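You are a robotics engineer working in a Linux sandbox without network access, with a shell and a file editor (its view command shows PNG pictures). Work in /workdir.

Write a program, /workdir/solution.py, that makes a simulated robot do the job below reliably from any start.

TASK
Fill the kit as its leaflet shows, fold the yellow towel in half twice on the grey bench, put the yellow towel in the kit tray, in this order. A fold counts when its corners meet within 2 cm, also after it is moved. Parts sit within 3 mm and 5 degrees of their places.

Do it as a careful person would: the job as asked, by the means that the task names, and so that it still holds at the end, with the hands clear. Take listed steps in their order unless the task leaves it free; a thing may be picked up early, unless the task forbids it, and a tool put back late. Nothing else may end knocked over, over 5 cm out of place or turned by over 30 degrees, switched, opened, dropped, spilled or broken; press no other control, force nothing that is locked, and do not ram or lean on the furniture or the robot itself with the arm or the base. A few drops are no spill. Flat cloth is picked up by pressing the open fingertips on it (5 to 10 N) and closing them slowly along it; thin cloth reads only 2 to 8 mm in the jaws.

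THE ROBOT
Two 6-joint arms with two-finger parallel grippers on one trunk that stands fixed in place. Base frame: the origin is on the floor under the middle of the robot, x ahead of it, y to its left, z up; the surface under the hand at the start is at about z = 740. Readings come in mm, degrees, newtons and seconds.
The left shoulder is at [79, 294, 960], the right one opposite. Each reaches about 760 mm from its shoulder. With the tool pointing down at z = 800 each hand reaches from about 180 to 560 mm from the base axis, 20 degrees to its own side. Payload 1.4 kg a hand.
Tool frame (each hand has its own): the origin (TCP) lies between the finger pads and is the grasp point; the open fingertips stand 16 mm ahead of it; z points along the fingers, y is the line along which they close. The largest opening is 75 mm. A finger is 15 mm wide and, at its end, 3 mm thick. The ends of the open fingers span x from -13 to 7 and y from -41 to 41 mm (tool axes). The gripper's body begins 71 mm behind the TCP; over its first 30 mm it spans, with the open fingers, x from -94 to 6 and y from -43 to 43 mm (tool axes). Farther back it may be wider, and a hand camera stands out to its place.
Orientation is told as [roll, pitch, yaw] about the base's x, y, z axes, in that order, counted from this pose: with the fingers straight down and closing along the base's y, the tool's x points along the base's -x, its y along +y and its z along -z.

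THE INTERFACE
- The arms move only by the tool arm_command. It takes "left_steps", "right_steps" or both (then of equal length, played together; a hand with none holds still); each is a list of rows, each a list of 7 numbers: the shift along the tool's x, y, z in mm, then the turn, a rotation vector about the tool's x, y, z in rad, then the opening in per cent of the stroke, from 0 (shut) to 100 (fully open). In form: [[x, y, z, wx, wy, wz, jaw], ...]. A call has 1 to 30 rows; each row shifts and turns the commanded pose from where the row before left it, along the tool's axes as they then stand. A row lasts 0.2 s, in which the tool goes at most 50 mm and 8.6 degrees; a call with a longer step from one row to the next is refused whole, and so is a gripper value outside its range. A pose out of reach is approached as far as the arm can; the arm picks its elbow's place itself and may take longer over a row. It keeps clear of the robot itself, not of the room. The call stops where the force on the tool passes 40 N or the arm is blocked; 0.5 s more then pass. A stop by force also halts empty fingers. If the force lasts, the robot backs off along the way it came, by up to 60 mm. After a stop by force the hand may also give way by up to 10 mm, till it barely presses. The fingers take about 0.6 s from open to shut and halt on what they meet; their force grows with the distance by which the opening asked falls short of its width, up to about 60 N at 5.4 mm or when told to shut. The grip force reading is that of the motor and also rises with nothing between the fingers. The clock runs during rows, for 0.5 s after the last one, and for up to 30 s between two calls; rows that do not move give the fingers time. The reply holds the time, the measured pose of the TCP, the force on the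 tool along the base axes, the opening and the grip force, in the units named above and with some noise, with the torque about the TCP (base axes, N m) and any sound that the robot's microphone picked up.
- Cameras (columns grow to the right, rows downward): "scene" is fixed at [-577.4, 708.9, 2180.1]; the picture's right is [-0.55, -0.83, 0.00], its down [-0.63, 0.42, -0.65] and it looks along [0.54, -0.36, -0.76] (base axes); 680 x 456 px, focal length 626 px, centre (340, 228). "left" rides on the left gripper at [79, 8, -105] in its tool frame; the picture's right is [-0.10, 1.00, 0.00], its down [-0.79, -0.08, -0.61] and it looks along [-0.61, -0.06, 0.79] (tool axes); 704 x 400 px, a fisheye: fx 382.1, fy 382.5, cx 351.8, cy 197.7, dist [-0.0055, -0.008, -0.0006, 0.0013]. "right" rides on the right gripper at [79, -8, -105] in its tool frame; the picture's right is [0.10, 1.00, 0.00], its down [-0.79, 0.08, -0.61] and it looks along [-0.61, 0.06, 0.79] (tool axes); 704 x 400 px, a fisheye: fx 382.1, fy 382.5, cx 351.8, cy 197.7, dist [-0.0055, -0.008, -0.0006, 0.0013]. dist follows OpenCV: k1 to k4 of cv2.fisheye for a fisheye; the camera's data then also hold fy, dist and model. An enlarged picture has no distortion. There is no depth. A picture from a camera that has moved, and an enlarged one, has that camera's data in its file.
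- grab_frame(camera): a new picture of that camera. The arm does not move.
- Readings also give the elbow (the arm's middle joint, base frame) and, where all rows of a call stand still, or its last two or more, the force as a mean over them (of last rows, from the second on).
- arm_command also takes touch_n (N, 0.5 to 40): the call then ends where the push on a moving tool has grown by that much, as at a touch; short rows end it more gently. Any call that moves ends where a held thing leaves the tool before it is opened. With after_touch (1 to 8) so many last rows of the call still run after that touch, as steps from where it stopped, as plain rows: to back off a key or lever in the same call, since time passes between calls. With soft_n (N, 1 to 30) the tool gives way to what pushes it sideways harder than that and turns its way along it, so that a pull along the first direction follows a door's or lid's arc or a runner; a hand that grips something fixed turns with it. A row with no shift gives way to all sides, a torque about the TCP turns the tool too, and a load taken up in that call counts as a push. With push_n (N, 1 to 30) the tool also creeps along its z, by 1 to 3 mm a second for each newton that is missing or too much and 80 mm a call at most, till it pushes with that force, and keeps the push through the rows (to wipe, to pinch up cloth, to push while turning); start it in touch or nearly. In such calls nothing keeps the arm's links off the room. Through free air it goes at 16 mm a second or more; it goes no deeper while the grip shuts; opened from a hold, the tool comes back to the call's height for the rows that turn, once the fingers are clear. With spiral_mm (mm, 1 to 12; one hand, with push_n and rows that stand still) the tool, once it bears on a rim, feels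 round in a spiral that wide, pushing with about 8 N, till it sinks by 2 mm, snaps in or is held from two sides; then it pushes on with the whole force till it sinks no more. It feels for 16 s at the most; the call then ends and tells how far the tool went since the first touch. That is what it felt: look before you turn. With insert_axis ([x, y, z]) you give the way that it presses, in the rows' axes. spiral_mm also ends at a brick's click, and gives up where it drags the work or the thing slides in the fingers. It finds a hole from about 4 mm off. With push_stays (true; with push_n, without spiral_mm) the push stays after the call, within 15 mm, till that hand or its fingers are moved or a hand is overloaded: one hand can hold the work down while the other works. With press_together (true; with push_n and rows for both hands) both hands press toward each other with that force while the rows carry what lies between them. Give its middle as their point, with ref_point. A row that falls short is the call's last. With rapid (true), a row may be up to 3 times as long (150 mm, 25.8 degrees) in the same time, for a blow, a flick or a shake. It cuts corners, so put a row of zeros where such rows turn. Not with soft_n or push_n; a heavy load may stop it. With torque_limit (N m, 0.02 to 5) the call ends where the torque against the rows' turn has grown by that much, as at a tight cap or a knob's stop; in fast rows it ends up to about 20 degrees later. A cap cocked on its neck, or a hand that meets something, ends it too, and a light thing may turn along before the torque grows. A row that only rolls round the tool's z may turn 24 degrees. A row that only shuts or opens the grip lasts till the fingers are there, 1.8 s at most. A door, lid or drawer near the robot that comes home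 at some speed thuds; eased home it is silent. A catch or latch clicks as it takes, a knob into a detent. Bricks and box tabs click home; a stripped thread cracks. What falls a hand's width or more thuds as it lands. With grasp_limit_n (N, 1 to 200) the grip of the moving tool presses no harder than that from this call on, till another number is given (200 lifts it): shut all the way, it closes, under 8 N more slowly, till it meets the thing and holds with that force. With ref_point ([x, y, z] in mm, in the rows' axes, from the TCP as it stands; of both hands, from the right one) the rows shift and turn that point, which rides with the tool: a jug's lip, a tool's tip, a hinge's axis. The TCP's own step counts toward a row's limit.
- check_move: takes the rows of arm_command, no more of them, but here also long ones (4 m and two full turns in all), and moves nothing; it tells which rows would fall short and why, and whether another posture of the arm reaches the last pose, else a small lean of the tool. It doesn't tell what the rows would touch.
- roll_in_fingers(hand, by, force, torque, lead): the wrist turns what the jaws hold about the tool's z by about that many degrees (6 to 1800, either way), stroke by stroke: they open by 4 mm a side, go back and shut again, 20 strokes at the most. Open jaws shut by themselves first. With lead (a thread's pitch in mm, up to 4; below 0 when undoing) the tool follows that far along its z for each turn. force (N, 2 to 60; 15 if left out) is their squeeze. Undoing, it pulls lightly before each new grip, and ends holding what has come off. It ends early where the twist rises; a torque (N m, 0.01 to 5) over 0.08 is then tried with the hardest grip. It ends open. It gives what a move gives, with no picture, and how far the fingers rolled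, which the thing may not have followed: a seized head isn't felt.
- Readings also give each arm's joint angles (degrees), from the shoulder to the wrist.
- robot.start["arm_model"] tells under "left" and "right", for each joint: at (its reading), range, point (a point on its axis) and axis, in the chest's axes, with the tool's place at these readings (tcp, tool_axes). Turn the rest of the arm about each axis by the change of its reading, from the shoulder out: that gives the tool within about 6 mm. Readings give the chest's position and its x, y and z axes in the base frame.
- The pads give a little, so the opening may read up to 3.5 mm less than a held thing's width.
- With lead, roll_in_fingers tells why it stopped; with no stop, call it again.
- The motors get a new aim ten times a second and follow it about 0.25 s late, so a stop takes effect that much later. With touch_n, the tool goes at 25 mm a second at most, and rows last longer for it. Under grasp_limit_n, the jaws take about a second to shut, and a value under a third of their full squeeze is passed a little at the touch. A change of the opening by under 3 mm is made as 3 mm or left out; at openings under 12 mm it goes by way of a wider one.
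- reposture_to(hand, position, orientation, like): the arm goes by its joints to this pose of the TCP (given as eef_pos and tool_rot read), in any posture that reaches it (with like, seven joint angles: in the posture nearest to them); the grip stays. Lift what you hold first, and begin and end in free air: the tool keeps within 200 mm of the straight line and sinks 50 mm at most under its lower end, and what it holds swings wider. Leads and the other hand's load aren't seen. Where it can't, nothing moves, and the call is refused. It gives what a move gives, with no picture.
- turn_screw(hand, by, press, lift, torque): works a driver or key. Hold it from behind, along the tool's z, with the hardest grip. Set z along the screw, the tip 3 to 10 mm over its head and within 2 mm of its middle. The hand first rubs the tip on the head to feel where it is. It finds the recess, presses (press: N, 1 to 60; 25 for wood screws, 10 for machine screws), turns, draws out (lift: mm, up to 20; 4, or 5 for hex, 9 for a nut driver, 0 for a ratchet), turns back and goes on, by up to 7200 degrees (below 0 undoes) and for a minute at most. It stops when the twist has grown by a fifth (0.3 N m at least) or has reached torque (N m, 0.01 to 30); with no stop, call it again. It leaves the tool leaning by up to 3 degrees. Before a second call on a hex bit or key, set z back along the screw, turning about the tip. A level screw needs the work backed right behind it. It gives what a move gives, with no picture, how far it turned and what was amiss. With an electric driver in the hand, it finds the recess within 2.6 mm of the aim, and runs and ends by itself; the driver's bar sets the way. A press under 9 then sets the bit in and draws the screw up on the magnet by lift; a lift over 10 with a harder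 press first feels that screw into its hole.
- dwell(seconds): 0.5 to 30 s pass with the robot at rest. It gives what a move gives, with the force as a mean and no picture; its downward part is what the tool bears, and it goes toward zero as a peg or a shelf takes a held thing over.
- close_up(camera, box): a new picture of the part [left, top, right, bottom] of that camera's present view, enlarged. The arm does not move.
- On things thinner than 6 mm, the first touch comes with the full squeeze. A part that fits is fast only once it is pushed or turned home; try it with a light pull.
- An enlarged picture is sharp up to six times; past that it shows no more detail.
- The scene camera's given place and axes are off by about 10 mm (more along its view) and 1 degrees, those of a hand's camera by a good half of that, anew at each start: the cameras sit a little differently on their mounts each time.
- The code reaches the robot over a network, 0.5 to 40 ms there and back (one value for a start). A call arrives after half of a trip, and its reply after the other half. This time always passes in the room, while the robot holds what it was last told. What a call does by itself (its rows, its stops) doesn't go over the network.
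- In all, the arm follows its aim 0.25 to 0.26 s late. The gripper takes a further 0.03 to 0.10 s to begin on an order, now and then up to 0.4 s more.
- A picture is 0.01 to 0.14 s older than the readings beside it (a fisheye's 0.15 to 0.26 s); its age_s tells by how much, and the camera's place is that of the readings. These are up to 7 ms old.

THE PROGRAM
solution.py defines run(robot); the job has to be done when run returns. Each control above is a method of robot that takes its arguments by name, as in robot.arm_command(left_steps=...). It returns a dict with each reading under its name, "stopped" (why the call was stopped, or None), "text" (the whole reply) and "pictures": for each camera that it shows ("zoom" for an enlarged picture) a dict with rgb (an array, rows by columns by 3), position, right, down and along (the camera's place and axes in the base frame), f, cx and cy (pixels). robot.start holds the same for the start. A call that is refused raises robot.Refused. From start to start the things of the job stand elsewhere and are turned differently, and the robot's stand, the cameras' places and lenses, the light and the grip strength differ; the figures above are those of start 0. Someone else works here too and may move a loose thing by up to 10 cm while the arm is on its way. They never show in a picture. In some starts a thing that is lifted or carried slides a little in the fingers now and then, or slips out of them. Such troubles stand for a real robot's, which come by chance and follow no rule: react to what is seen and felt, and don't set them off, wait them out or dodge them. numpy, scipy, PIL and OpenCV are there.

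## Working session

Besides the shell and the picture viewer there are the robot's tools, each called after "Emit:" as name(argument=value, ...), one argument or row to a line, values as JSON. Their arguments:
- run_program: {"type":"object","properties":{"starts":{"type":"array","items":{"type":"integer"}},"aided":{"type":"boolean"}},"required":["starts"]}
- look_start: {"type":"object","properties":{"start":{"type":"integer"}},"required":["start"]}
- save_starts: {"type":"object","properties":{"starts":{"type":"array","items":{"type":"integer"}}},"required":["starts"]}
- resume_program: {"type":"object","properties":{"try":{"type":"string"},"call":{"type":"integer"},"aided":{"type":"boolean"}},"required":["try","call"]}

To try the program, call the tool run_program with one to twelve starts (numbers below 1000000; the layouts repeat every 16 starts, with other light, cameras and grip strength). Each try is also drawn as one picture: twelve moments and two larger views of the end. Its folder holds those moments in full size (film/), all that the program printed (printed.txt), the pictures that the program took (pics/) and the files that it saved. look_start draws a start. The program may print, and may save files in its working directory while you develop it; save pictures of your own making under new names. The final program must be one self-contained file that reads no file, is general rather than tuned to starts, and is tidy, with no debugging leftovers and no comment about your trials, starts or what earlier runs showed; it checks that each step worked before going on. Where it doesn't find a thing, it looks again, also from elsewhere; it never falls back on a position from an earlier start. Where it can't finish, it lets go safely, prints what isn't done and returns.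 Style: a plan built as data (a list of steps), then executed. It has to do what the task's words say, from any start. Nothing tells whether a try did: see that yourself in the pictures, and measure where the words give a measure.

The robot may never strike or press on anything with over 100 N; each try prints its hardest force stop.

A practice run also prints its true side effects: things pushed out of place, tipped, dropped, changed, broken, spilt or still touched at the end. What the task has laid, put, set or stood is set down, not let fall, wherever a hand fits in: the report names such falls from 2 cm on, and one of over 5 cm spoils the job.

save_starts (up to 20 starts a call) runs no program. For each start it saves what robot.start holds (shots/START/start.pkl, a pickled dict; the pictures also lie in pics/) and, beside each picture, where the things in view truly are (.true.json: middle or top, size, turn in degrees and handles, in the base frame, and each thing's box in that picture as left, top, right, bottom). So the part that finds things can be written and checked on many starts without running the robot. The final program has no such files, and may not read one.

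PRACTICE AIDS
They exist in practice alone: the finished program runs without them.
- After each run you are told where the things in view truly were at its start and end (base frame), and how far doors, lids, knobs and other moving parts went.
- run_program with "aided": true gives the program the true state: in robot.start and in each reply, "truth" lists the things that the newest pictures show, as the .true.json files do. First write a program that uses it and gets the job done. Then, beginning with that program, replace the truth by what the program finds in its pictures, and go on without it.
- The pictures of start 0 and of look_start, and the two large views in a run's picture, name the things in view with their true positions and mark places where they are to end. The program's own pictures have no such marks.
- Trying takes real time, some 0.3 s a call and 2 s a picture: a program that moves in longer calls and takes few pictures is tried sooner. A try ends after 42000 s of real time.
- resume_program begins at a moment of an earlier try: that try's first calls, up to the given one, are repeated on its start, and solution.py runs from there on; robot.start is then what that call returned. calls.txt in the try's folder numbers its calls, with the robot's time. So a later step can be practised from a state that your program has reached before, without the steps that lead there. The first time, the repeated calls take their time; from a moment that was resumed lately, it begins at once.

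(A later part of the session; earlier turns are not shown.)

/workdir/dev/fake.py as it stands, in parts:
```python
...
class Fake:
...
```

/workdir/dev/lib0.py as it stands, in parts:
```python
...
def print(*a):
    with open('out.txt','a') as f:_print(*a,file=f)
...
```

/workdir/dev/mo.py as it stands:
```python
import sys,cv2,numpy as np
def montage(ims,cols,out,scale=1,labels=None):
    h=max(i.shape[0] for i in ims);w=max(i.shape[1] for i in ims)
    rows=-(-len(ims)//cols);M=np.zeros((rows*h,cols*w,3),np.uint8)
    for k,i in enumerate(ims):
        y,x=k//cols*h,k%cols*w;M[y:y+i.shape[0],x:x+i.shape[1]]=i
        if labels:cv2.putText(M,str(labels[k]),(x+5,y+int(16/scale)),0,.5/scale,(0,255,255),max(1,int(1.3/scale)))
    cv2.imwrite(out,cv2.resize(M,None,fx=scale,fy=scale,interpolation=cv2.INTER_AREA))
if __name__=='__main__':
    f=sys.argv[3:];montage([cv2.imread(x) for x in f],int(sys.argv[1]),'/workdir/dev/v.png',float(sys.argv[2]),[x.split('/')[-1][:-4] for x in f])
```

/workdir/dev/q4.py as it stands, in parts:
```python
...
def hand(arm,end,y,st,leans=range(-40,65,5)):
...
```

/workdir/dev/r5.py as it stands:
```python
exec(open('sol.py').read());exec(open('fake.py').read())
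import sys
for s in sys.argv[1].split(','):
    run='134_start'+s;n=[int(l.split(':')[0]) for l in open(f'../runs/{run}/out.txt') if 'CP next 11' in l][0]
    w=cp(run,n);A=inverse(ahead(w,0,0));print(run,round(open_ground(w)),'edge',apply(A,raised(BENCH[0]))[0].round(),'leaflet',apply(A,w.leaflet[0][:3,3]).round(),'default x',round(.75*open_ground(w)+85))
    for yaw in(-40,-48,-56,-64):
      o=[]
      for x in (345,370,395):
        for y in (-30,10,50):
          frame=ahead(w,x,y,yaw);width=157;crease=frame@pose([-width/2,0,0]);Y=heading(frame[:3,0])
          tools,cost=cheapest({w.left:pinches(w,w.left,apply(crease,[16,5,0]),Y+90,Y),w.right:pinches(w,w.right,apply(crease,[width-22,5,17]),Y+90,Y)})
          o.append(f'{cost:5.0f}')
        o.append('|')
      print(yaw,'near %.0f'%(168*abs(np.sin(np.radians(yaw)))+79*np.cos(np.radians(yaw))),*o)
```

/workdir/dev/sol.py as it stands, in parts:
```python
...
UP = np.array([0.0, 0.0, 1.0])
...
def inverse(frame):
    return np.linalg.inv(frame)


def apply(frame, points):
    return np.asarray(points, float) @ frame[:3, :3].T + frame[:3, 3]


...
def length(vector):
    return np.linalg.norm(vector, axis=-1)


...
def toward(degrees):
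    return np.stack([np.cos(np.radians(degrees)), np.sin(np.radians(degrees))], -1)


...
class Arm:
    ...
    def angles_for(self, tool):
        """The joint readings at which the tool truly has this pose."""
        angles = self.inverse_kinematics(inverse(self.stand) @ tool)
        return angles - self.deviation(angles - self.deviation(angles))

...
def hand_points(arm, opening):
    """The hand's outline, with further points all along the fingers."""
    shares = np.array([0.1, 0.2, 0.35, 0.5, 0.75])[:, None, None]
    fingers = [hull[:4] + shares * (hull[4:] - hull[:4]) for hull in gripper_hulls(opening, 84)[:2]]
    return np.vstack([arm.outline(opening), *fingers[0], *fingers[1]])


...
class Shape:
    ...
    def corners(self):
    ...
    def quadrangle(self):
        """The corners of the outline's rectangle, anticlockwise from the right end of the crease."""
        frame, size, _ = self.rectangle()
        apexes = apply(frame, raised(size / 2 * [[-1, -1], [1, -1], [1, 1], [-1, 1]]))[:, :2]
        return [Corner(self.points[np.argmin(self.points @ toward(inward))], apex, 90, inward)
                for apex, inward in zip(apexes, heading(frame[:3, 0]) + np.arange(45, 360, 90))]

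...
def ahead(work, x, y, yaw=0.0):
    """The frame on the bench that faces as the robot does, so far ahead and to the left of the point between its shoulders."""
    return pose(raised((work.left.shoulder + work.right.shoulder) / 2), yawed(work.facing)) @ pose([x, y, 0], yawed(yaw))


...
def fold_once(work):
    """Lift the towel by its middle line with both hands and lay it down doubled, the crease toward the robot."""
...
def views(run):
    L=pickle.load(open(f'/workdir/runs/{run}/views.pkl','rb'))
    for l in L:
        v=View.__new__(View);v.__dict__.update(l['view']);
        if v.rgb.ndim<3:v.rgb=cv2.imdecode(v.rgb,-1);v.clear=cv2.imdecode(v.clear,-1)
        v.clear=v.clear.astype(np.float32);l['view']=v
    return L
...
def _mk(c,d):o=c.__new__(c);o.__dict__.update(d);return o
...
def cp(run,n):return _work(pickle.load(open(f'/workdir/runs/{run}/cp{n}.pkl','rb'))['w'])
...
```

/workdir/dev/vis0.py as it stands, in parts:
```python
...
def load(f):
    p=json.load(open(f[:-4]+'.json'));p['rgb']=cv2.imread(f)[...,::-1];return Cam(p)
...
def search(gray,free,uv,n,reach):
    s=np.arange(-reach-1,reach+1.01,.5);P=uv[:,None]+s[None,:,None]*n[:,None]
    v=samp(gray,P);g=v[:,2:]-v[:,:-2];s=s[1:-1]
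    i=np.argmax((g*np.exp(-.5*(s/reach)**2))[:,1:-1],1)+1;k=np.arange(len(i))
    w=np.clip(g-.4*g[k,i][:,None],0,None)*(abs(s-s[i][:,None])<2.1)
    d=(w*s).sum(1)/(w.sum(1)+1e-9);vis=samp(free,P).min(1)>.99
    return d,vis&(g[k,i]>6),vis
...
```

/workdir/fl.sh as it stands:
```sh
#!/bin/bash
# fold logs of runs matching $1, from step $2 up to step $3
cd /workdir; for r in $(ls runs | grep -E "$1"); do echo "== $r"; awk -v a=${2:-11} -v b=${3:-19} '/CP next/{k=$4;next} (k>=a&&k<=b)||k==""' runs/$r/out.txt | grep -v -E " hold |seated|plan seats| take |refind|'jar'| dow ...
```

View /workdir/dev/v.png

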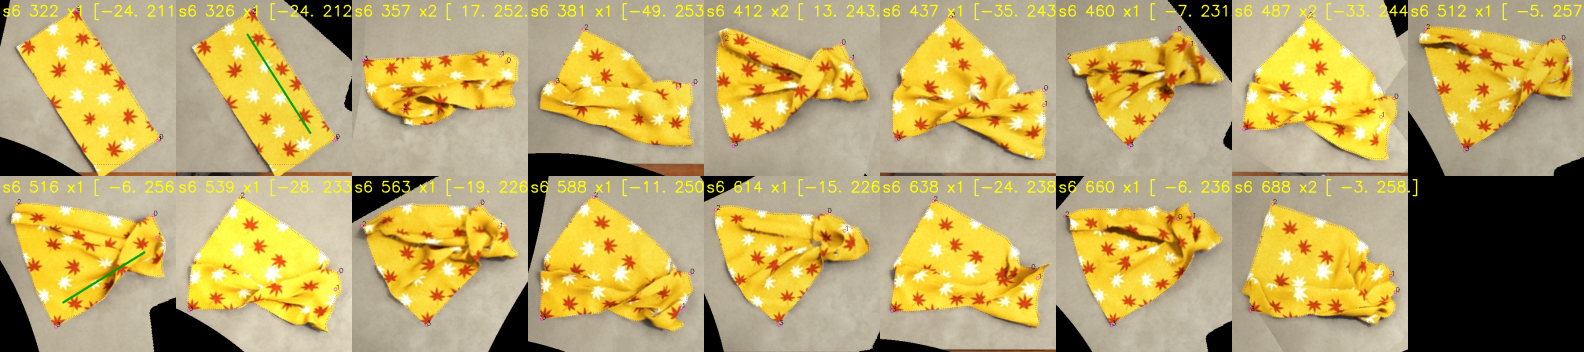

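```bash
cd /workdir/runs/146_start10 && ls; ls film | head -3; grep -E "^ *(299|300|301)\b" calls.txt | cut -c1-200; grep -E "^(29[0-9]|30[0-6]|49[5-9]|50[0-3]):" out.txt | cut -c1-170; cd ../../dev; cat > r6.py <<'E'
exec(open('sol.py').read());exec(open('fake.py').read())
import sys
run=sys.argv[1];n=[int(l.split(':')[0]) for l in open(f'../runs/{run}/out.txt') if 'CP next 12' in l][int(sys.argv[2])]
w=cp(run,n);w.robot=Fake(w);w.robot.quiet=True;fold_once(w)
P=w.robot.tr[-5]
for a in w.arms:
    for t in P[a][::2]:print(a.hand[0],apply(inverse(ahead(w,0,0))@t,16*UP).round(),np.degrees(a.angles_for(t)).round(),apply(t,hand_points(a,3))[:,2].min().round())
E
python3 r6.py 146_start10 0 | tail -13
```

```text
calls.txt
cp14.pkl
cp152.pkl
cp155.pkl
cp167.pkl
cp188.pkl
cp213.pkl
cp234.pkl
cp265.pkl
cp289.pkl
cp305.pkl
cp332.pkl
cp358.pkl
cp396.pkl
cp421.pkl
cp443.pkl
cp487.pkl
cp5.pkl
cp505.pkl
cp534.pkl
cp559.pkl
cp577.pkl
cp582.pkl
cp75.pkl
cp9.pkl
film
film.png
out.txt
pics
printed.txt
solution.py
views.pkl
00_0s.png
01_47s.png
02_92s.png
299 686.3 s arm_command
300 688.6 s arm_command
301 690.4 s arm_command
296: pinch 'l', 2.3 'r', 2.3
296: F1 ['l', -267, 0, 'r', -267, 0] [[-1., -121., 4.], [-2., 122., -2.]] [[-134,168,6],[130,167,1],[131,-166,1],[-133,-164,1]]
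298: hung 2.3/12.5N z147 2.3/12.0N z146 [[128,-52,21],[47,-28,19],[184,260,6],[187,264,9]]
299: laid 2.3/12.1N z7 2.3/11.4N z6 [[-10,-18,7],[-22,-17,5],[103,294,3],[105,291,4]]
300: STOP stopped in row 7 left hand: the force on the tool passed its limit at 40 N the readings are from after the stop; the commanded pose is now the measured one
300: FAIL fold the towel once the hands did not get where they were sent
301: STOP stopped in row 6 left hand: the force on the tool passed its limit at 40 N the readings are from after the stop; the commanded pose is now the measured one
305: CP next 10 fold_once t 696.4 1327
495: STOP stopped in row 10 left hand: the held thing left the tool; the commanded pose is now the measured one
496: pinch 'l', 2.3 'r', 2.5
496: F1 ['l', -96, 0, 'r', 84, 15] [[0., -112., 4.], [3., 118., -0.]] [[-126,169,1],[-146,-145,9],[149,-155,1],[148,159,1]]
498: hung 2.3/11.5N z158 2.5/9.5N z158 [[89,-52,29],[182,243,4],[183,253,2],[82,-35,7]]
499: laid 2.3/11.5N z8 2.5/9.5N z7 [[-19,-19,2],[109,270,11],[112,280,2],[3,-14,6]]
500: STOP stopped in row 3 left hand: the force on the tool passed its limit at 40 N the readings are from after the stop; the commanded pose is now the measured one
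500: FAIL fold the towel once the hands did not get where they were sent
501: STOP stopped in row 3 left hand: the force on the tool passed its limit at 51 N the readings are from after the stop; the commanded pose is now the measured one
l [360. 145.   7.] [ 12. -57. 128. -21. -11.  79.] 4.0
l [374. 144.   7.] [ 10. -55. 122. -15. -16.  72.] 4.0
l [387. 141.   7.] [  8. -53. 116.  -9. -21.  65.] 4.0
l [399. 136.   7.] [  8. -50. 109.  -2. -25.  59.] 4.0
l [411. 131.   7.] [  7. -47. 101.   5. -28.  53.] 4.0
l [417. 129.   7.] [  7. -45.  97.   9. -29.  50.] 4.0
r [249. -78.  11.] [-51. -57. 102.  37. -12.  15.] 9.0
r [238. -69.  10.] [-52. -58. 102.  36. -10.   7.] 8.0
r [230. -57.  10.] [-52. -59. 103.  35.  -9.  -1.] 8.0
r [222. -44.   8.] [-52. -57.  99.  38.  -6.  -8.] 6.0
r [217. -30.   8.] [-52. -53.  93.  44.  -3. -13.] 7.0
r [211. -16.   8.] [-52. -50.  87.  49.   0. -18.] 8.0
r [208.  -8.   8.] [-52. -48.  84.  52.   2. -20.] 8.0
```

```bash
cd /workdir/dev && sed -i 's/for yaw in(-40,-48,-56,-64)/for yaw in(-28,-34,-40,-46)/; s/for x in (345,370,395)/for x in (350,375,400)/; s/for y in (-30,10,50)/for y in (-50,-25,0,25)/' r5.py && python3 r5.py 7,0; ./../fl.sh 146_start1$ 14 16 | head -14; python3 - <<'E'
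exec(open('sol.py').read())
from mo import montage
V=[l for l in views('146_start1') if 297<l['n']<332 and l['tag'] in('snap','close','slant')]
ims=[]
for l in V:
    im=l['view'].rgb[...,::-1];k=min(704/im.shape[1],400/im.shape[0]);im=cv2.resize(im,None,fx=k,fy=k)[:400,:704];o=np.zeros((400,704,3),np.uint8);o[:im.shape[0],:im.shape[1]]=im;ims.append(o)
montage(ims,3,'v.png',.5,[str(l['n']) for l in V])
E
```

```text
134_start7 413 edge 235.0 leaflet [677. 153.   0.] default x 395
-28 near 149    67    71    92  1103 |    95  1098  1104  1104 |  1103  1103  1103  1104 |
-34 near 159    66    66    70    96 |    69    95  1102  1103 |  1103  1103  1103  1102 |
-40 near 169    66    66    66    67 |    65    69    89  1104 |    94  1102  1103  1103 |
-46 near 176    66    67    68    69 |    66    67    68    85 |    70    97  1104  1105 |
134_start0 367 edge 189.0 leaflet [637.  41.   0.] default x 360
-28 near 149    66    68    85  1101 |    84  1095  1101  1101 |  1100  1100  1100  1105 |
-34 near 159    64    65    68    84 |    72    84  1100  1100 |  1100  1100  1100  1105 |
-40 near 169    64    64    65    69 |    65    68    85  1103 |    86  1101  1102  1106 |
-46 near 176    65    66    68    69 |    65    67    69    84 |    72    87  1105  1106 |
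== 146_start1
299: F2 74 ['l',-58,30,'r',-58,-24]
305: pinch 'l',2.1
306: tent [-64 7 81] [[25,-141,3],[19,-152,1],[29,158,1],[31,151,7]]
310: pinch 'r',2.8
310: ridge 2.8 [[-64,7,80],[51,4,18]] [[33,-128,3],[21,-148,1],[36,147,1],[39,133,7]]
313: hung 2.1/11.9N z143 2.8/12.5N z143 [[131,22,3],[-4,7,1],[100,78,1],[174,37,24]]
314: laid 2.1/11.8N z10 2.8/12.7N z9 [[91,-45,1],[-4,1,1],[77,79,1],[93,-52,4]]
319: alone 0.2/0.0N z203 2.8/12.4N z9 [[92,-48,1],[-4,1,1],[79,80,1],[94,-53,4]]
321: turned 0.2/0.0N z203 19.8/0.0N z12 [[103,-55,1],[-2,-23,1],[65,70,1],[105,-56,4]]
328: shape 0.23 [-3 -1100] 90 [2348 122] 39 [[103,-55,1],[-2,-23,1],[65,70,1],[105,-56,4]]
331: FAIL check the second fold the towel's corners do not meet
```

View /workdir/dev/v.png

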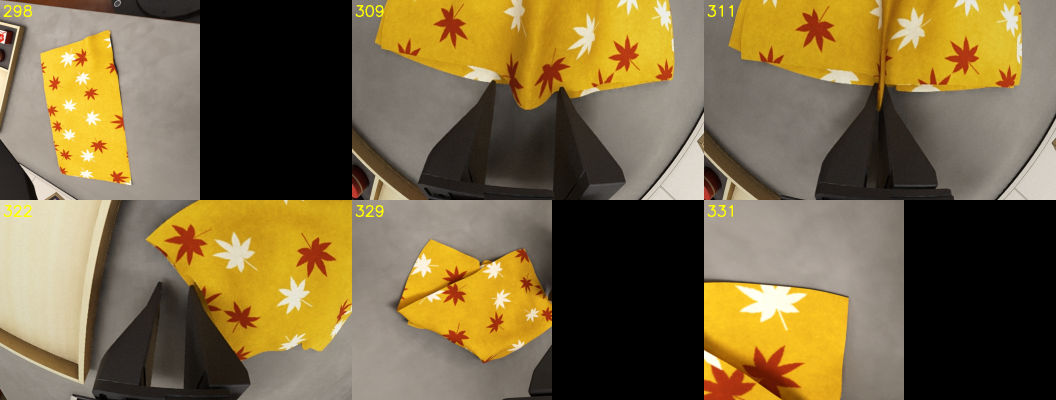

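```bash
cd /workdir/dev && cat > u3.py <<'E'
exec(open('sol.py').read())
import os,sys
D=[]
for r in sorted(os.listdir('../runs')):
    if not re.search(sys.argv[1],r):continue
    for v in views(r):
        if 'shape' not in v:continue
        s=_mk(Shape,dict(points=v['shape'],trailing=0,free=np.ones(len(v['shape']),bool)));s.share=cv2.contourArea(np.float32(s.points))/325**2
        if s.share<.7:continue
        D.append((r[9:],v['n'],s.points,s.share,apply(v['T0'],v['truth']['yellow towel']['own_corners'])))
pickle.dump(D,open('open.pkl','wb'))
E
python3 u3.py '^146'; cat > u4.py <<'E'
exec(open('sol.py').read())
D=pickle.load(open('open.pkl','rb'));R=[]
for r,n,p,share,C in D:
    s=_mk(Shape,dict(points=p,trailing=0,free=np.ones(len(p),bool)));cs=s.corners()
    if share<.93:continue
    for q in s.quadrangle():
        c=min(cs,key=lambda c:length(c.tip-q.tip));k=np.argmin(length(C[:,:2]-q.tip));t=C[k]
        R.append((c.bluntness,(t[:2]-q.tip)@toward(q.inward),t[2],c.angle,int(r),n,k))
R=np.array(R);print(len(R))
for lo in range(0,20):
    m=(R[:,0]>=lo)&(R[:,0]<lo+1+99*(lo==19))
    if m.any():print(lo,m.sum(),'tucked',(m&(R[:,1]>3)&(R[:,2]<3)).sum(),'over',(m&(R[:,1]>3)&(R[:,2]>=3)).sum(),'up',(m&(R[:,1]<=3)&(R[:,2]>9)).sum())
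print(R[(R[:,1]>3)&(R[:,0]<8)])
print(R[(R[:,1]>3)&(R[:,2]>=3)][:,[1,2,4,5,6]].round().astype(int).tolist())
E
python3 u4.py
```

```text
356
0 25 tucked 5 over 1 up 0
1 26 tucked 0 over 1 up 1
2 47 tucked 3 over 0 up 1
3 47 tucked 1 over 2 up 3
4 56 tucked 3 over 3 up 3
5 56 tucked 4 over 1 up 4
6 34 tucked 4 over 0 up 5
7 16 tucked 2 over 0 up 2
8 12 tucked 3 over 0 up 2
9 4 tucked 2 over 0 up 0
10 8 tucked 3 over 0 up 0
11 2 tucked 1 over 0 up 0
12 2 tucked 0 over 0 up 0
13 1 tucked 0 over 0 up 0
[[ -0.5  29.5   1.  130.9   0.  237.    3. ]
 [  0.5  28.8   1.  127.4   0.  248.    3. ]
 [ -0.2  26.1   1.  133.9   0.  257.    3. ]
 [  0.9  24.8   1.  134.    0.  269.    3. ]
 [ -1.3  25.1   1.  133.3   0.  282.    3. ]
 [  0.9  26.4   1.  129.9   0.  288.    3. ]
 [  0.4  25.7   1.  121.6   0.  352.    1. ]
 [  0.3  21.7   5.  132.3   0.  352.    3. ]
 [  0.4  25.1   1.  124.    0.  386.    1. ]
 [  2.3  23.6   1.  122.6   0.  386.    3. ]
 [  6.3   9.1   1.  104.2   0.  471.    3. ]
 [  7.9  11.8   1.   97.8   0.  480.    3. ]
 [  4.1   3.5   9.   86.4  10.  470.    1. ]
 [  4.3   4.8   9.   86.1  10.  485.    1. ]
 [  3.8   4.    9.   91.   10.  557.    1. ]
 [  6.7  10.8   1.  107.4  11.  767.    1. ]
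 [  6.9  11.9   1.  104.8  11.  778.    1. ]
 [  4.9  10.6   1.  109.7  11.  790.    1. ]
 [  5.5  12.5   1.  103.9  11.  817.    1. ]
 [  4.9  13.9   1.  107.9  15.  271.    3. ]
 [  3.6   7.3  19.   78.1  15.  282.    1. ]
 [  4.8  11.2   1.  108.5  15.  282.    3. ]
 [  5.3   4.5  18.   86.6  15.  293.    1. ]
 [  5.7  14.3   1.  106.7  15.  293.    3. ]
 [  1.4   5.6  18.   86.2  15.  305.    1. ]
 [  4.1   4.4  18.   86.9  15.  310.    1. ]
 [  7.9  11.2   1.  104.1  15.  310.    3. ]
 [  3.2   7.9   1.  110.7   3.  246.    3. ]
 [  5.    9.1   1.  106.8   3.  257.    3. ]
 [  6.6   6.    1.  103.3   3.  281.    3. ]
 [  5.9  10.3   1.  104.4   3.  299.    3. ]
 [ -0.8   5.   11.   87.    6.  300.    0. ]
 [  2.1  28.    1.  133.9   7.  667.    3. ]
 [  2.9  33.2   1.  133.5   7.  678.    3. ]]
[[22, 5, 0, 352, 3], [4, 9, 10, 470, 1], [5, 9, 10, 485, 1], [4, 9, 10, 557, 1], [7, 19, 15, 282, 1], [5, 18, 15, 293, 1], [6, 18, 15, 305, 1], [4, 18, 15, 310, 1], [5, 11, 6, 300, 0]]
```

```bash
cd /workdir && wc -l src/*.py && cat src/a_base.py
```

```text
   495 src/a_base.py
   158 src/b_tray.py
   216 src/c_cell.py
   281 src/d_parts.py
    81 src/e_leaflet.py
   301 src/f_kit.py
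   169 src/g_towel.py
   287 src/h_cloth.py
   271 src/i_fold.py
    88 src/j_plan.py
  2347 total
"""Fill the printing kit, fold the yellow towel twice and lay it in the kit tray.

Lengths are in mm. Places are given in the bench frame: its origin lies on the bench under the
middle of the tray as first found, x points to the tray's empty bay, y to the left and z up.
"""
import copy
import itertools
import re
from collections import Counter
from dataclasses import dataclass
from typing import Callable

import cv2
import numpy as np
from scipy import ndimage
from scipy.optimize import least_squares, linear_sum_assignment
from scipy.spatial.transform import Rotation

HANDS = ("left", "right")
BENCH_HEIGHT = 740.0
STROKE = 75.0
FINGERTIP = 16.0
LONGEST_ROW = (49.0, 8.4)
UP = np.array([0.0, 0.0, 1.0])
FINGERS_DOWN = np.diag([-1.0, 1.0, -1.0])


class Failure(Exception):
    """A step that could not be done."""


# ---------------------------------------------------------------- geometry

def turn(vector):
    return Rotation.from_rotvec(vector).as_matrix()


def turn_vector(matrix):
    return Rotation.from_matrix(matrix).as_rotvec()


def yawed(degrees):
    return turn(np.radians(degrees) * UP)


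def pose(position, axes=np.eye(3)):
    result = np.zeros(np.broadcast_shapes(np.shape(position)[:-1], axes.shape[:-2]) + (4, 4))
    result[..., :3, :3], result[..., :3, 3], result[..., 3, 3] = axes, position, 1
    return result


def twist(values):
    """The pose made of a shift and a rotation vector in degrees."""
    return pose(values[:3], turn(np.radians(values[3:])))


def inverse(frame):
    return np.linalg.inv(frame)


def apply(frame, points):
    return np.asarray(points, float) @ frame[:3, :3].T + frame[:3, 3]


def apply_each(frames, points):
    return points @ np.swapaxes(frames[..., :3, :3], -1, -2) + frames[..., None, :3, 3]


def shifted(frame, shift):
    return pose(shift) @ frame


def at_height(frame, z):
    return shifted(frame, (z - frame[2, 3]) * UP)


def blend(first, second, share):
    axes = first[:3, :3] @ turn(share * turn_vector(first[:3, :3].T @ second[:3, :3]))
    return pose(first[:3, 3] + share * (second[:3, 3] - first[:3, 3]), axes)


def gap(first, second):
    """Distance and angle (degrees) between two poses."""
    step = inverse(first) @ second
    return length(step[:3, 3]), np.degrees(length(turn_vector(step[:3, :3])))


def length(vector):
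    return np.linalg.norm(vector, axis=-1)


def unit(vector):
    return vector / (length(vector)[..., None] + 1e-12)


def outside(*excesses):
    """Distance from a box, given how far a point lies beyond each pair of its faces."""
    excess = np.stack(np.broadcast_arrays(*excesses), -1)
    return length(np.maximum(excess, 0)) + np.minimum(excess.max(-1), 0)


def left_of(vector):
    return np.stack([-vector[..., 1], vector[..., 0]], -1)


def heading(vector):
    return np.degrees(np.arctan2(vector[..., 1], vector[..., 0]))


def toward(degrees):
    return np.stack([np.cos(np.radians(degrees)), np.sin(np.radians(degrees))], -1)


def wrapped(degrees, period=360):
    return (degrees + period / 2) % period - period / 2


def raised(xy, z=0.0):
    xy = np.asarray(xy, float)[..., :2]
    return np.concatenate([xy, np.full(xy.shape[:-1] + (1,), z)], -1)


def levelled(frame):
    """The frame as it would stand upright on the bench."""
    return pose(raised(frame[:3, 3]), yawed(heading(frame[:3, 0])))


def grid(low, high, step):
    xs, ys = (np.arange(a, b + step / 2, step) for a, b in zip(low, high))
    return np.stack(np.meshgrid(xs, ys, indexing="ij"), -1)


def hand_axes(yaw, lean=0.0, roll=0.0):
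    """Fingers down, closing across `yaw`; they lean toward `yaw` and roll toward its left."""
    angles = np.stack(np.broadcast_arrays(yaw, roll, np.negative(lean)), -1)
    return Rotation.from_euler("ZXY", angles, degrees=True).as_matrix() @ FINGERS_DOWN


# ---------------------------------------------------------------- cameras

def sample(image, pixels):
    pixels = np.asarray(pixels, np.float32)
    rows = pixels.reshape(-1, 1, 2) if pixels.ndim == 2 else pixels
    values = cv2.remap(image, rows[..., 0], rows[..., 1], cv2.INTER_LINEAR)
    return values[:, 0] if pixels.ndim == 2 else values


def gripper_hulls(opening, back=58):
    """Corner points of both fingers and of their rail, in the tool frame."""
    inner = opening / 2
    finger = np.array([[7, inner, 16], [7, inner + 3, 16], [-13, inner, 16], [-13, inner + 3, 16],
                       [7, inner, -52], [7, inner + 28, -52], [-back, inner, -52], [-back, inner + 28, -52]])
    half = max(inner + 28, 45)
    rail = np.array(list(itertools.product((7, -94), np.linspace(-half, half, 5), (-56, -100))))
    return [finger, finger * [1, -1, 1], rail]


class View:
    """A picture with its lens and its camera's pose."""

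    def __init__(self, picture, frame=None):
        axes = np.array([picture["right"], picture["down"], picture["along"]]).T
        self.read_frame = pose(picture["position"], turn(turn_vector(axes)))
        self.frame = self.read_frame if frame is None else frame
        self.rgb = np.asarray(picture["rgb"], np.uint8)
        self.size = np.array(self.rgb.shape[1::-1])
        self.focal = np.array([picture["f"], picture.get("fy", picture["f"])])
        self.centre = np.array([picture["cx"], picture["cy"]]) - 0.5
        self.fisheye = np.r_[picture["dist"][::-1], 1] if picture.get("model") == "fisheye" else None
        self.clear = np.ones(self.rgb.shape[:2], np.float32)

    @property
    def eye(self):
        return self.frame[:3, 3]

    def pixels(self, local):
        """Pixels of points given in the camera's own axes."""
        if self.fisheye is None:
            return local[..., :2] / np.maximum(local[..., 2:], 1.0) * self.focal + self.centre
        angle = np.arctan2(length(local[..., :2]), local[..., 2])[..., None]
        return unit(local[..., :2]) * angle * np.polyval(self.fisheye, angle ** 2) * self.focal + self.centre

    def project(self, points):
        return self.pixels(apply(inverse(self.frame), points))

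    def rays(self, pixels):
        flat = (np.asarray(pixels, float) - self.centre) / self.focal
        radius = length(flat)[..., None]
        angle = np.arctan(radius)
        for _ in range(0 if self.fisheye is None else 6):
            angle = radius / np.polyval(self.fisheye, angle ** 2)
        return np.concatenate([unit(flat) * np.sin(angle), np.cos(angle)], -1) @ self.frame[:3, :3].T

    def onto(self, pixels, z):
        rays = self.rays(pixels)
        return self.eye + rays * (z - self.eye[2]) / np.minimum(rays[..., 2:], -1e-3)

    def hide(self, points, margin):
        """Mark the outline of these points as hidden."""
        hull = cv2.convexHull(np.clip(self.project(points), -9000, 9000).astype(np.int32))
        cv2.fillConvexPoly(self.clear, hull, 0)
        cv2.polylines(self.clear, [hull], True, 0, max(1, int(2 * margin)))

    def colours(self, points):
        """The colour seen at each point, and whether the point is in plain view."""
        pixels = self.project(points)
        return sample(self.rgb, pixels), sample(self.clear, pixels) > 0.99


# ---------------------------------------------------------------- arms

class Arm:
    """Kinematics of one arm, with the errors of its readings as learnt from its camera.

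    Angles are those of the six moving joints in radians, counted from a straight, level arm.
    """

    JOINTS = [0, 1, 3, 4, 5, 6]
    # Expected size of the errors: stand (mm, degrees), joints 2 to 6, camera mount, sag.
    ERROR_SIZE = np.array([60, 60, 4, 0.5, 0.5, 10, 0.5, 0.7, 3, 3, 3, 6, 6, 6, 0.5, 0.5, 0.5,
                           0.4, 0.4, 0.4, 0.3])
    USUAL_SAG = np.array([0.4, -0.2, 0.9, 0.4])
    STIFFNESS = np.array([80, 80, 80, 10, 10, 10]) * 1000.0
    FRICTION = np.radians([0.15, 0.4, 0.35, 0.28, 0.1, 0.2])
    # Balls (tool frame x, y, z, radius) that the robot keeps off its own body.
    GUARD = np.array([[x, side * y, z, radius] for side in (-1, 1) for x, y, z, radius in (
        (-9, 3, 4, 32), (-80, 27, -65, 27), (-5, 35, -58, 21), (-94, 18, -97, 8),
        (91, 9, -127, 12), (-45, 0, -168, 35))])
    # Radii of the same balls, of the wrist's two motors and of the arm behind them, that the two arms keep apart.
    BALL_RADII = np.array([15, 9, 9, 12, 17, 43] * 2 + [42, 53] + [40] * 4 + [55] * 3)

    def __init__(self, hand, start):
        model = start["arm_model"][hand]
        chest = np.array(start["chest position"])
        points = np.array(model["point"])[self.JOINTS] + chest
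        tool = pose(model["tcp"] + chest, turn(turn_vector(np.array(model["tool_axes"]).T)))
        wrist = points[5] + tool[:3, 2] * ((points[4] - points[5]) @ tool[:3, 2])
        self.hand = hand
        self.pivot = raised(points[0], points[1][2])
        self.links = length(np.diff([self.pivot, *points[1:4], wrist], axis=0))
        self.wrist = apply(inverse(tool), wrist)
        mirrored = -np.sign(model["axis"][0][2])
        travel = np.radians(np.array(model["range"]).T - model["at"])[:, self.JOINTS]
        self.limits = self.inverse_kinematics(tool) + np.sort(travel * [mirrored, 1, 1, 1, mirrored, mirrored], 0)
        self.lens = View(start["pictures"][hand])
        self.jaw = STROKE
        self.note(start)
        self.forget_command()
        self.read_mount = inverse(self.read_tool) @ self.lens.read_frame
        self.rough_stand = pose(-BENCH_HEIGHT * UP)
        self.set_errors(np.zeros(len(self.ERROR_SIZE)))
        self.calibrated = False

    def note(self, reply):
        if self.hand + "_eef_pos" in reply:
            axes = Rotation.from_euler("xyz", reply[self.hand + "_tool_rot"], degrees=True).as_matrix()
            self.read_tool = pose(reply[self.hand + "_eef_pos"], axes @ FINGERS_DOWN)
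            self.width, self.squeeze = reply[self.hand + "_width"], reply[self.hand + "_grip_force"]

    def forget_command(self):
        self.command, self.lead = self.read_tool, np.zeros(6)

    def rows_through(self, tools, openings):
        """Command rows through these poses, one each; every joint is led by as much as friction holds it back."""
        commands, last = [self.command], self.inverse_kinematics(self.command) - self.lead
        for angles in self.allowed(self.angles_for(np.array(tools))):
            self.lead, last = np.clip(self.lead + 4 * (angles - last), -self.FRICTION, self.FRICTION), angles
            command = self.forward_kinematics(angles + self.lead)
            commands.append(blend(commands[-1], command, 1 / max(1, *np.divide(gap(commands[-1], command), LONGEST_ROW))))
        self.command = commands[-1]
        steps = inverse(commands[:-1]) @ commands[1:]
        jaws = np.broadcast_to(openings, len(tools)) * 100 / STROKE
        rows = np.c_[steps[:, :3, 3], turn_vector(steps[:, :3, :3]), np.clip(jaws, 0, 100)]
        return np.where(abs(rows) < 1e-8, 0, rows)

    def set_errors(self, errors):
        self.errors = errors
        self.stand = self.rough_stand @ pose(self.pivot) @ twist(errors[:6]) @ pose(-self.pivot)
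        self.offsets = np.radians(np.r_[0, errors[6:11]])
        self.mount = self.read_mount @ twist(errors[11:17])
        self.sag = np.radians(self.USUAL_SAG + errors[17:])

    def inverse_kinematics(self, tool):
        wrist = tool[..., :3, :3] @ self.wrist + tool[..., :3, 3] - self.pivot
        azimuth = np.arctan2(wrist[..., 1], wrist[..., 0])
        axes = turn(-azimuth[..., None] * UP) @ tool[..., :3, :3] @ FINGERS_DOWN
        pitch = np.arctan2(axes[..., 0, 2], axes[..., 2, 2]) + np.pi / 2
        offset, upper, fore, hand = self.links
        out = length(wrist[..., :2]) - offset - hand * np.cos(pitch)
        down = -wrist[..., 2] - hand * np.sin(pitch)
        elbow = np.arccos(np.clip((out ** 2 + down ** 2 - upper ** 2 - fore ** 2) / (2 * upper * fore), -1, 1))
        shoulder = np.arctan2(down, out) - np.arctan2(fore * np.sin(elbow), upper + fore * np.cos(elbow))
        return np.stack([-azimuth, shoulder, elbow, pitch - shoulder - elbow,
                         -np.arcsin(np.clip(axes[..., 1, 2], -1, 1)),
                         np.arctan2(axes[..., 1, 0], axes[..., 1, 1])], -1)

    def forward_kinematics(self, angles):
        slopes = np.cumsum(angles[..., 1:4], -1)
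        out, down = self.links[0] + np.cos(slopes) @ self.links[1:], np.sin(slopes) @ self.links[1:]
        wrist = np.stack([out * np.cos(angles[..., 0]), -out * np.sin(angles[..., 0]), -down], -1)
        hand = Rotation.from_euler("YXZ", np.concatenate([slopes[..., 2:] - np.pi / 2, angles[..., 4:]], -1))
        axes = turn(-angles[..., :1] * UP) @ hand.as_matrix() @ FINGERS_DOWN
        return pose(self.pivot + wrist - axes @ self.wrist, axes)

    def deviation(self, angles):
        """True joint angles less the read ones."""
        levers = np.cos(np.cumsum(angles[..., 1:4], -1))
        side, pitch = angles[..., 4], angles[..., 1:4].sum(-1)
        loads = np.stack([levers @ [1, 0.7, 0.3] - 1, levers[..., 1:] @ [1, 0.4] - 1,
                          levers[..., 2] * (0.4 + 0.6 * np.cos(side)), -np.sin(side) * np.sin(pitch)], -1)
        result = np.zeros_like(angles) + self.offsets
        result[..., 1:5] += self.sag * loads
        return result

    def true_pose(self, read_tool):
        angles = self.inverse_kinematics(read_tool)
        return self.stand @ self.forward_kinematics(angles + self.deviation(angles))

    def angles_for(self, tool):
        """The joint readings at which the tool truly has this pose."""
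        angles = self.inverse_kinematics(inverse(self.stand) @ tool)
        return angles - self.deviation(angles - self.deviation(angles))

    def allowed(self, angles):
        """The nearest angles that keep off the joints' ends and off a stretched elbow."""
        return np.clip(angles, self.limits[0] + np.radians([1, 1, 22, 1, 1, 1]), self.limits[1] - np.radians(1))

    def slack(self, tool):
        """Degrees left to the nearest joint limit or to a stretched elbow; negative out of reach."""
        angles = self.angles_for(np.asarray(tool))
        room = np.minimum(angles - self.limits[0], self.limits[1] - angles).min(-1)
        return np.degrees(np.minimum(room, angles[..., 2] - np.radians(16)))

    def body_room(self, tool):
        """Distance of the hand from the robot's own platform, shoulders and mast."""
        x, y, z = np.moveaxis(apply_each(inverse(self.stand) @ tool, self.GUARD[:, :3]), -1, 0)
        platform = outside(x - 158, abs(y) - 432, abs(z - 828) - 33)
        shoulders = outside(np.hypot(x - 60, abs(y) - 300) - 55, abs(z - 920) - 60)
        return (np.min([platform, shoulders, np.hypot(x, y) - 60], 0) - self.GUARD[:, 3]).min(-1)

    def balls(self, tools):
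        """The middles of the balls that cover the hand and the arm, for each tool pose."""
        angles = self.angles_for(tools)
        slopes = np.cumsum(angles[:, 1:4], -1)
        slopes = np.c_[slopes, slopes[:, 2] - np.pi / 2]
        stations = np.subtract.outer([4, 2.15, 1.8, 1.6, 1.4, 1.2, 1, 0.75, 0.5], np.arange(4))
        links = (np.r_[self.links[1:], 64] * np.clip(stations, 0, 1)).T
        out, down = self.links[0] + np.cos(slopes) @ links, np.sin(slopes) @ links
        forearm = np.stack([out * np.cos(angles[:, :1]), -out * np.sin(angles[:, :1]), -down], -1)
        return np.concatenate([apply_each(tools, self.GUARD[:, :3]), apply(self.stand, self.pivot + forearm)], 1)

    def preloaded(self, tool, force):
        """The pose to aim at so that the fingertips, held at `tool`, exert this force."""
        angles = self.angles_for(tool)
        tips = self.true_pose(self.forward_kinematics(angles + 1e-4 * np.eye(7, 6))) @ [0, 0, FINGERTIP, 1]
        torques = (tips[:6, :3] - tips[6, :3]) @ force / 1e-4
        return self.true_pose(self.forward_kinematics(angles + torques / self.STIFFNESS))

    @property
    def tool(self):
        return self.true_pose(self.read_tool)

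    @property
    def aim(self):
        """Where the tool was last sent."""
        return self.true_pose(self.forward_kinematics(self.inverse_kinematics(self.command) - self.lead))

    @property
    def shoulder(self):
        return apply(self.stand, self.pivot)

    def bearing(self, point):
        return heading(np.asarray(point)[..., :2] - self.shoulder[:2])

    def outline(self, opening):
        """Points on the outside of the hand and its camera, in the tool frame."""
        camera = self.mount[:3, 3] + np.array(list(itertools.product((-18, 22), (-20, 20), (-24, 8))))
        wrist = self.wrist + np.array(list(itertools.product((-55, 55), (-55, 55), (0,))))
        return np.vstack(gripper_hulls(opening) + [camera, wrist])

    def joint_path(self, tools):
        """Poses a row apart that lead through these poses with the joints turning evenly."""
        corners = self.allowed(self.angles_for(np.array(tools)))
        angles = np.vstack([np.linspace(*ends, 200) for ends in zip(corners, corners[1:])])
        fine = self.true_pose(self.forward_kinematics(angles))
        steps = inverse(fine[:-1]) @ fine[1:]
        effort = np.cumsum(np.maximum(length(steps[:, :3, 3]) / 38, length(turn_vector(steps[:, :3, :3])) / 0.11))
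        return fine[1:][np.searchsorted(effort, np.linspace(0, effort[-1], int(effort[-1]) + 2)[1:])]

    def calibrate(self, sightings):
        """Fit the errors to pairs of read and true camera poses; returns each pair's misfit."""
        read, true = (np.array(frames) for frames in zip(*sightings))
        if len(sightings) == 1:
            self.rough_stand = levelled(true[0]) @ inverse(levelled(read[0])) @ pose(-BENCH_HEIGHT * UP)
        ahead = pose([0, 0, 220])

        def misfits(errors):
            self.set_errors(errors)
            off = inverse(true @ ahead) @ self.true_pose(read @ inverse(self.read_mount)) @ self.mount @ ahead
            return np.c_[off[:, :3, 3] / 0.5, np.degrees(turn_vector(off[:, :3, :3])) / 0.15]

        def residuals(errors):
            return np.r_[misfits(errors).ravel(), errors / self.ERROR_SIZE]

        best = least_squares(residuals, self.errors, x_scale=self.ERROR_SIZE, method="lm", ftol=1e-4)
        return np.sqrt(np.mean(misfits(best.x) ** 2, 1))


def arms_apart(first, second):
    """The room between two arms, each given with its tool poses, for every pair of poses."""
    ones, others = (arm.balls(tools) for arm, tools in (first, second))
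    distances = length(ones[:, None, :, None] - others[:, None])
    return (distances - np.add.outer(Arm.BALL_RADII, Arm.BALL_RADII)).min((2, 3))


class Rig:
    """Moves the arms and takes pictures, all in the bench frame."""

    def __init__(self, robot):
        self.robot = robot
        self.left, self.right = self.arms = [Arm(hand, robot.start) for hand in HANDS]

    def other(self, arm):
        return self.right if arm is self.left else self.left

    def call(self, control, **arguments):
        reply = getattr(self.robot, control)(**arguments)
        for arm in self.arms:
            arm.note(reply)
        return reply

    def play(self, rows, **options):
        """Send rows for one or both arms; returns why they were stopped, if they were."""
        steps = {arm.hand + "_steps": values.tolist() for arm, values in rows.items()}
        reply = self.call("arm_command", **steps, **options)
        for arm, values in rows.items():
            arm.jaw = values[-1, 6] * STROKE / 100
            if reply["stopped"] or f"{arm.hand} hand out of reach" in reply["text"]:
                arm.forget_command()
        return reply["stopped"]

    def follow(self, paths, openings=None, **options):
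        """Take each arm through its poses, a row each; cloth that brushes off the fingers does not end the move."""
        done, count = 0, max(map(len, paths.values()))
        jaws = openings or {arm: [arm.jaw] * count for arm in paths}
        while done < count:
            part = slice(done, done + 30)
            stopped = self.play({arm: arm.rows_through(paths[arm][part], jaws[arm][part]) for arm in paths}, **options)
            loss = re.search(r"row (\d+).*left the tool", stopped or "")
            if stopped and not loss:
                return
            done += max(int(loss[1]) - 1, 1) if loss else 30

    def move(self, paths, step=39.0, rest=0, **options):
        """Take each arm in straight lines through its poses, the arms keeping time."""
        corners = {arm: [arm.aim, *path] for arm, path in paths.items()}
        fine = {arm: [] for arm in paths}
        for k in range(max(map(len, paths.values()))):
            spans = np.array([gap(*path[k:k + 2]) for path in corners.values()])
            count = max(1, int(np.ceil((spans / [step, 6.5]).max())))
            for arm, path in corners.items():
                fine[arm] += [blend(*path[k:k + 2], (i + 1) / count) for i in range(count)]
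        self.follow({arm: path + path[-1:] * rest for arm, path in fine.items()}, **options)

    def settle(self, goals, tolerance=1.5, tries=3):
        """Make up for what friction leaves undone."""
        for _ in range(tries):
            misses = {arm: (goal - arm.tool)[:3, 3] for arm, goal in goals.items()}
            SETTLE.append(round(float(max(map(length, misses.values()))), 1))
            if max(map(length, misses.values())) <= tolerance:
                return
            self.move({arm: [shifted(arm.aim, 0.7 * miss)] for arm, miss in misses.items()}, step=3, rest=1)

    def set_jaws(self, openings, **options):
        self.play({arm: np.array([[0] * 6 + [100 * openings[arm] / STROKE]] * 2) for arm in openings}, **options)

    def bear_down(self, arms, newtons):
        """Press on what the hands touch with this force."""
        self.move({arm: [arm.preloaded(arm.tool, -newtons * UP)] for arm in arms}, step=6, rest=1)

    def look(self, arm, at=None):
        """A picture from the hand's camera, enlarged round the points `at` if given."""
        if at is None:
            picture = self.call("grab_frame", camera=arm.hand)["pictures"][arm.hand]
        else:
            pixels = arm.lens.pixels(apply(inverse(arm.tool @ arm.mount), at))
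            low = np.clip(pixels.min(0), 0, arm.lens.size - 40)
            high = np.clip(pixels.max(0), low + 40, arm.lens.size)
            box = [int(value) for value in (*low, *high)]
            picture = self.call("close_up", camera=arm.hand, box=box)["pictures"]["zoom"]
        view = View(picture)
        view.frame = arm.tool @ arm.mount @ inverse(arm.read_tool @ arm.read_mount) @ view.read_frame
        for hull in gripper_hulls(arm.width):
            view.hide(apply(arm.tool, hull), view.focal[0] * (0.02 if arm.calibrated else 0.06))
        return view
```

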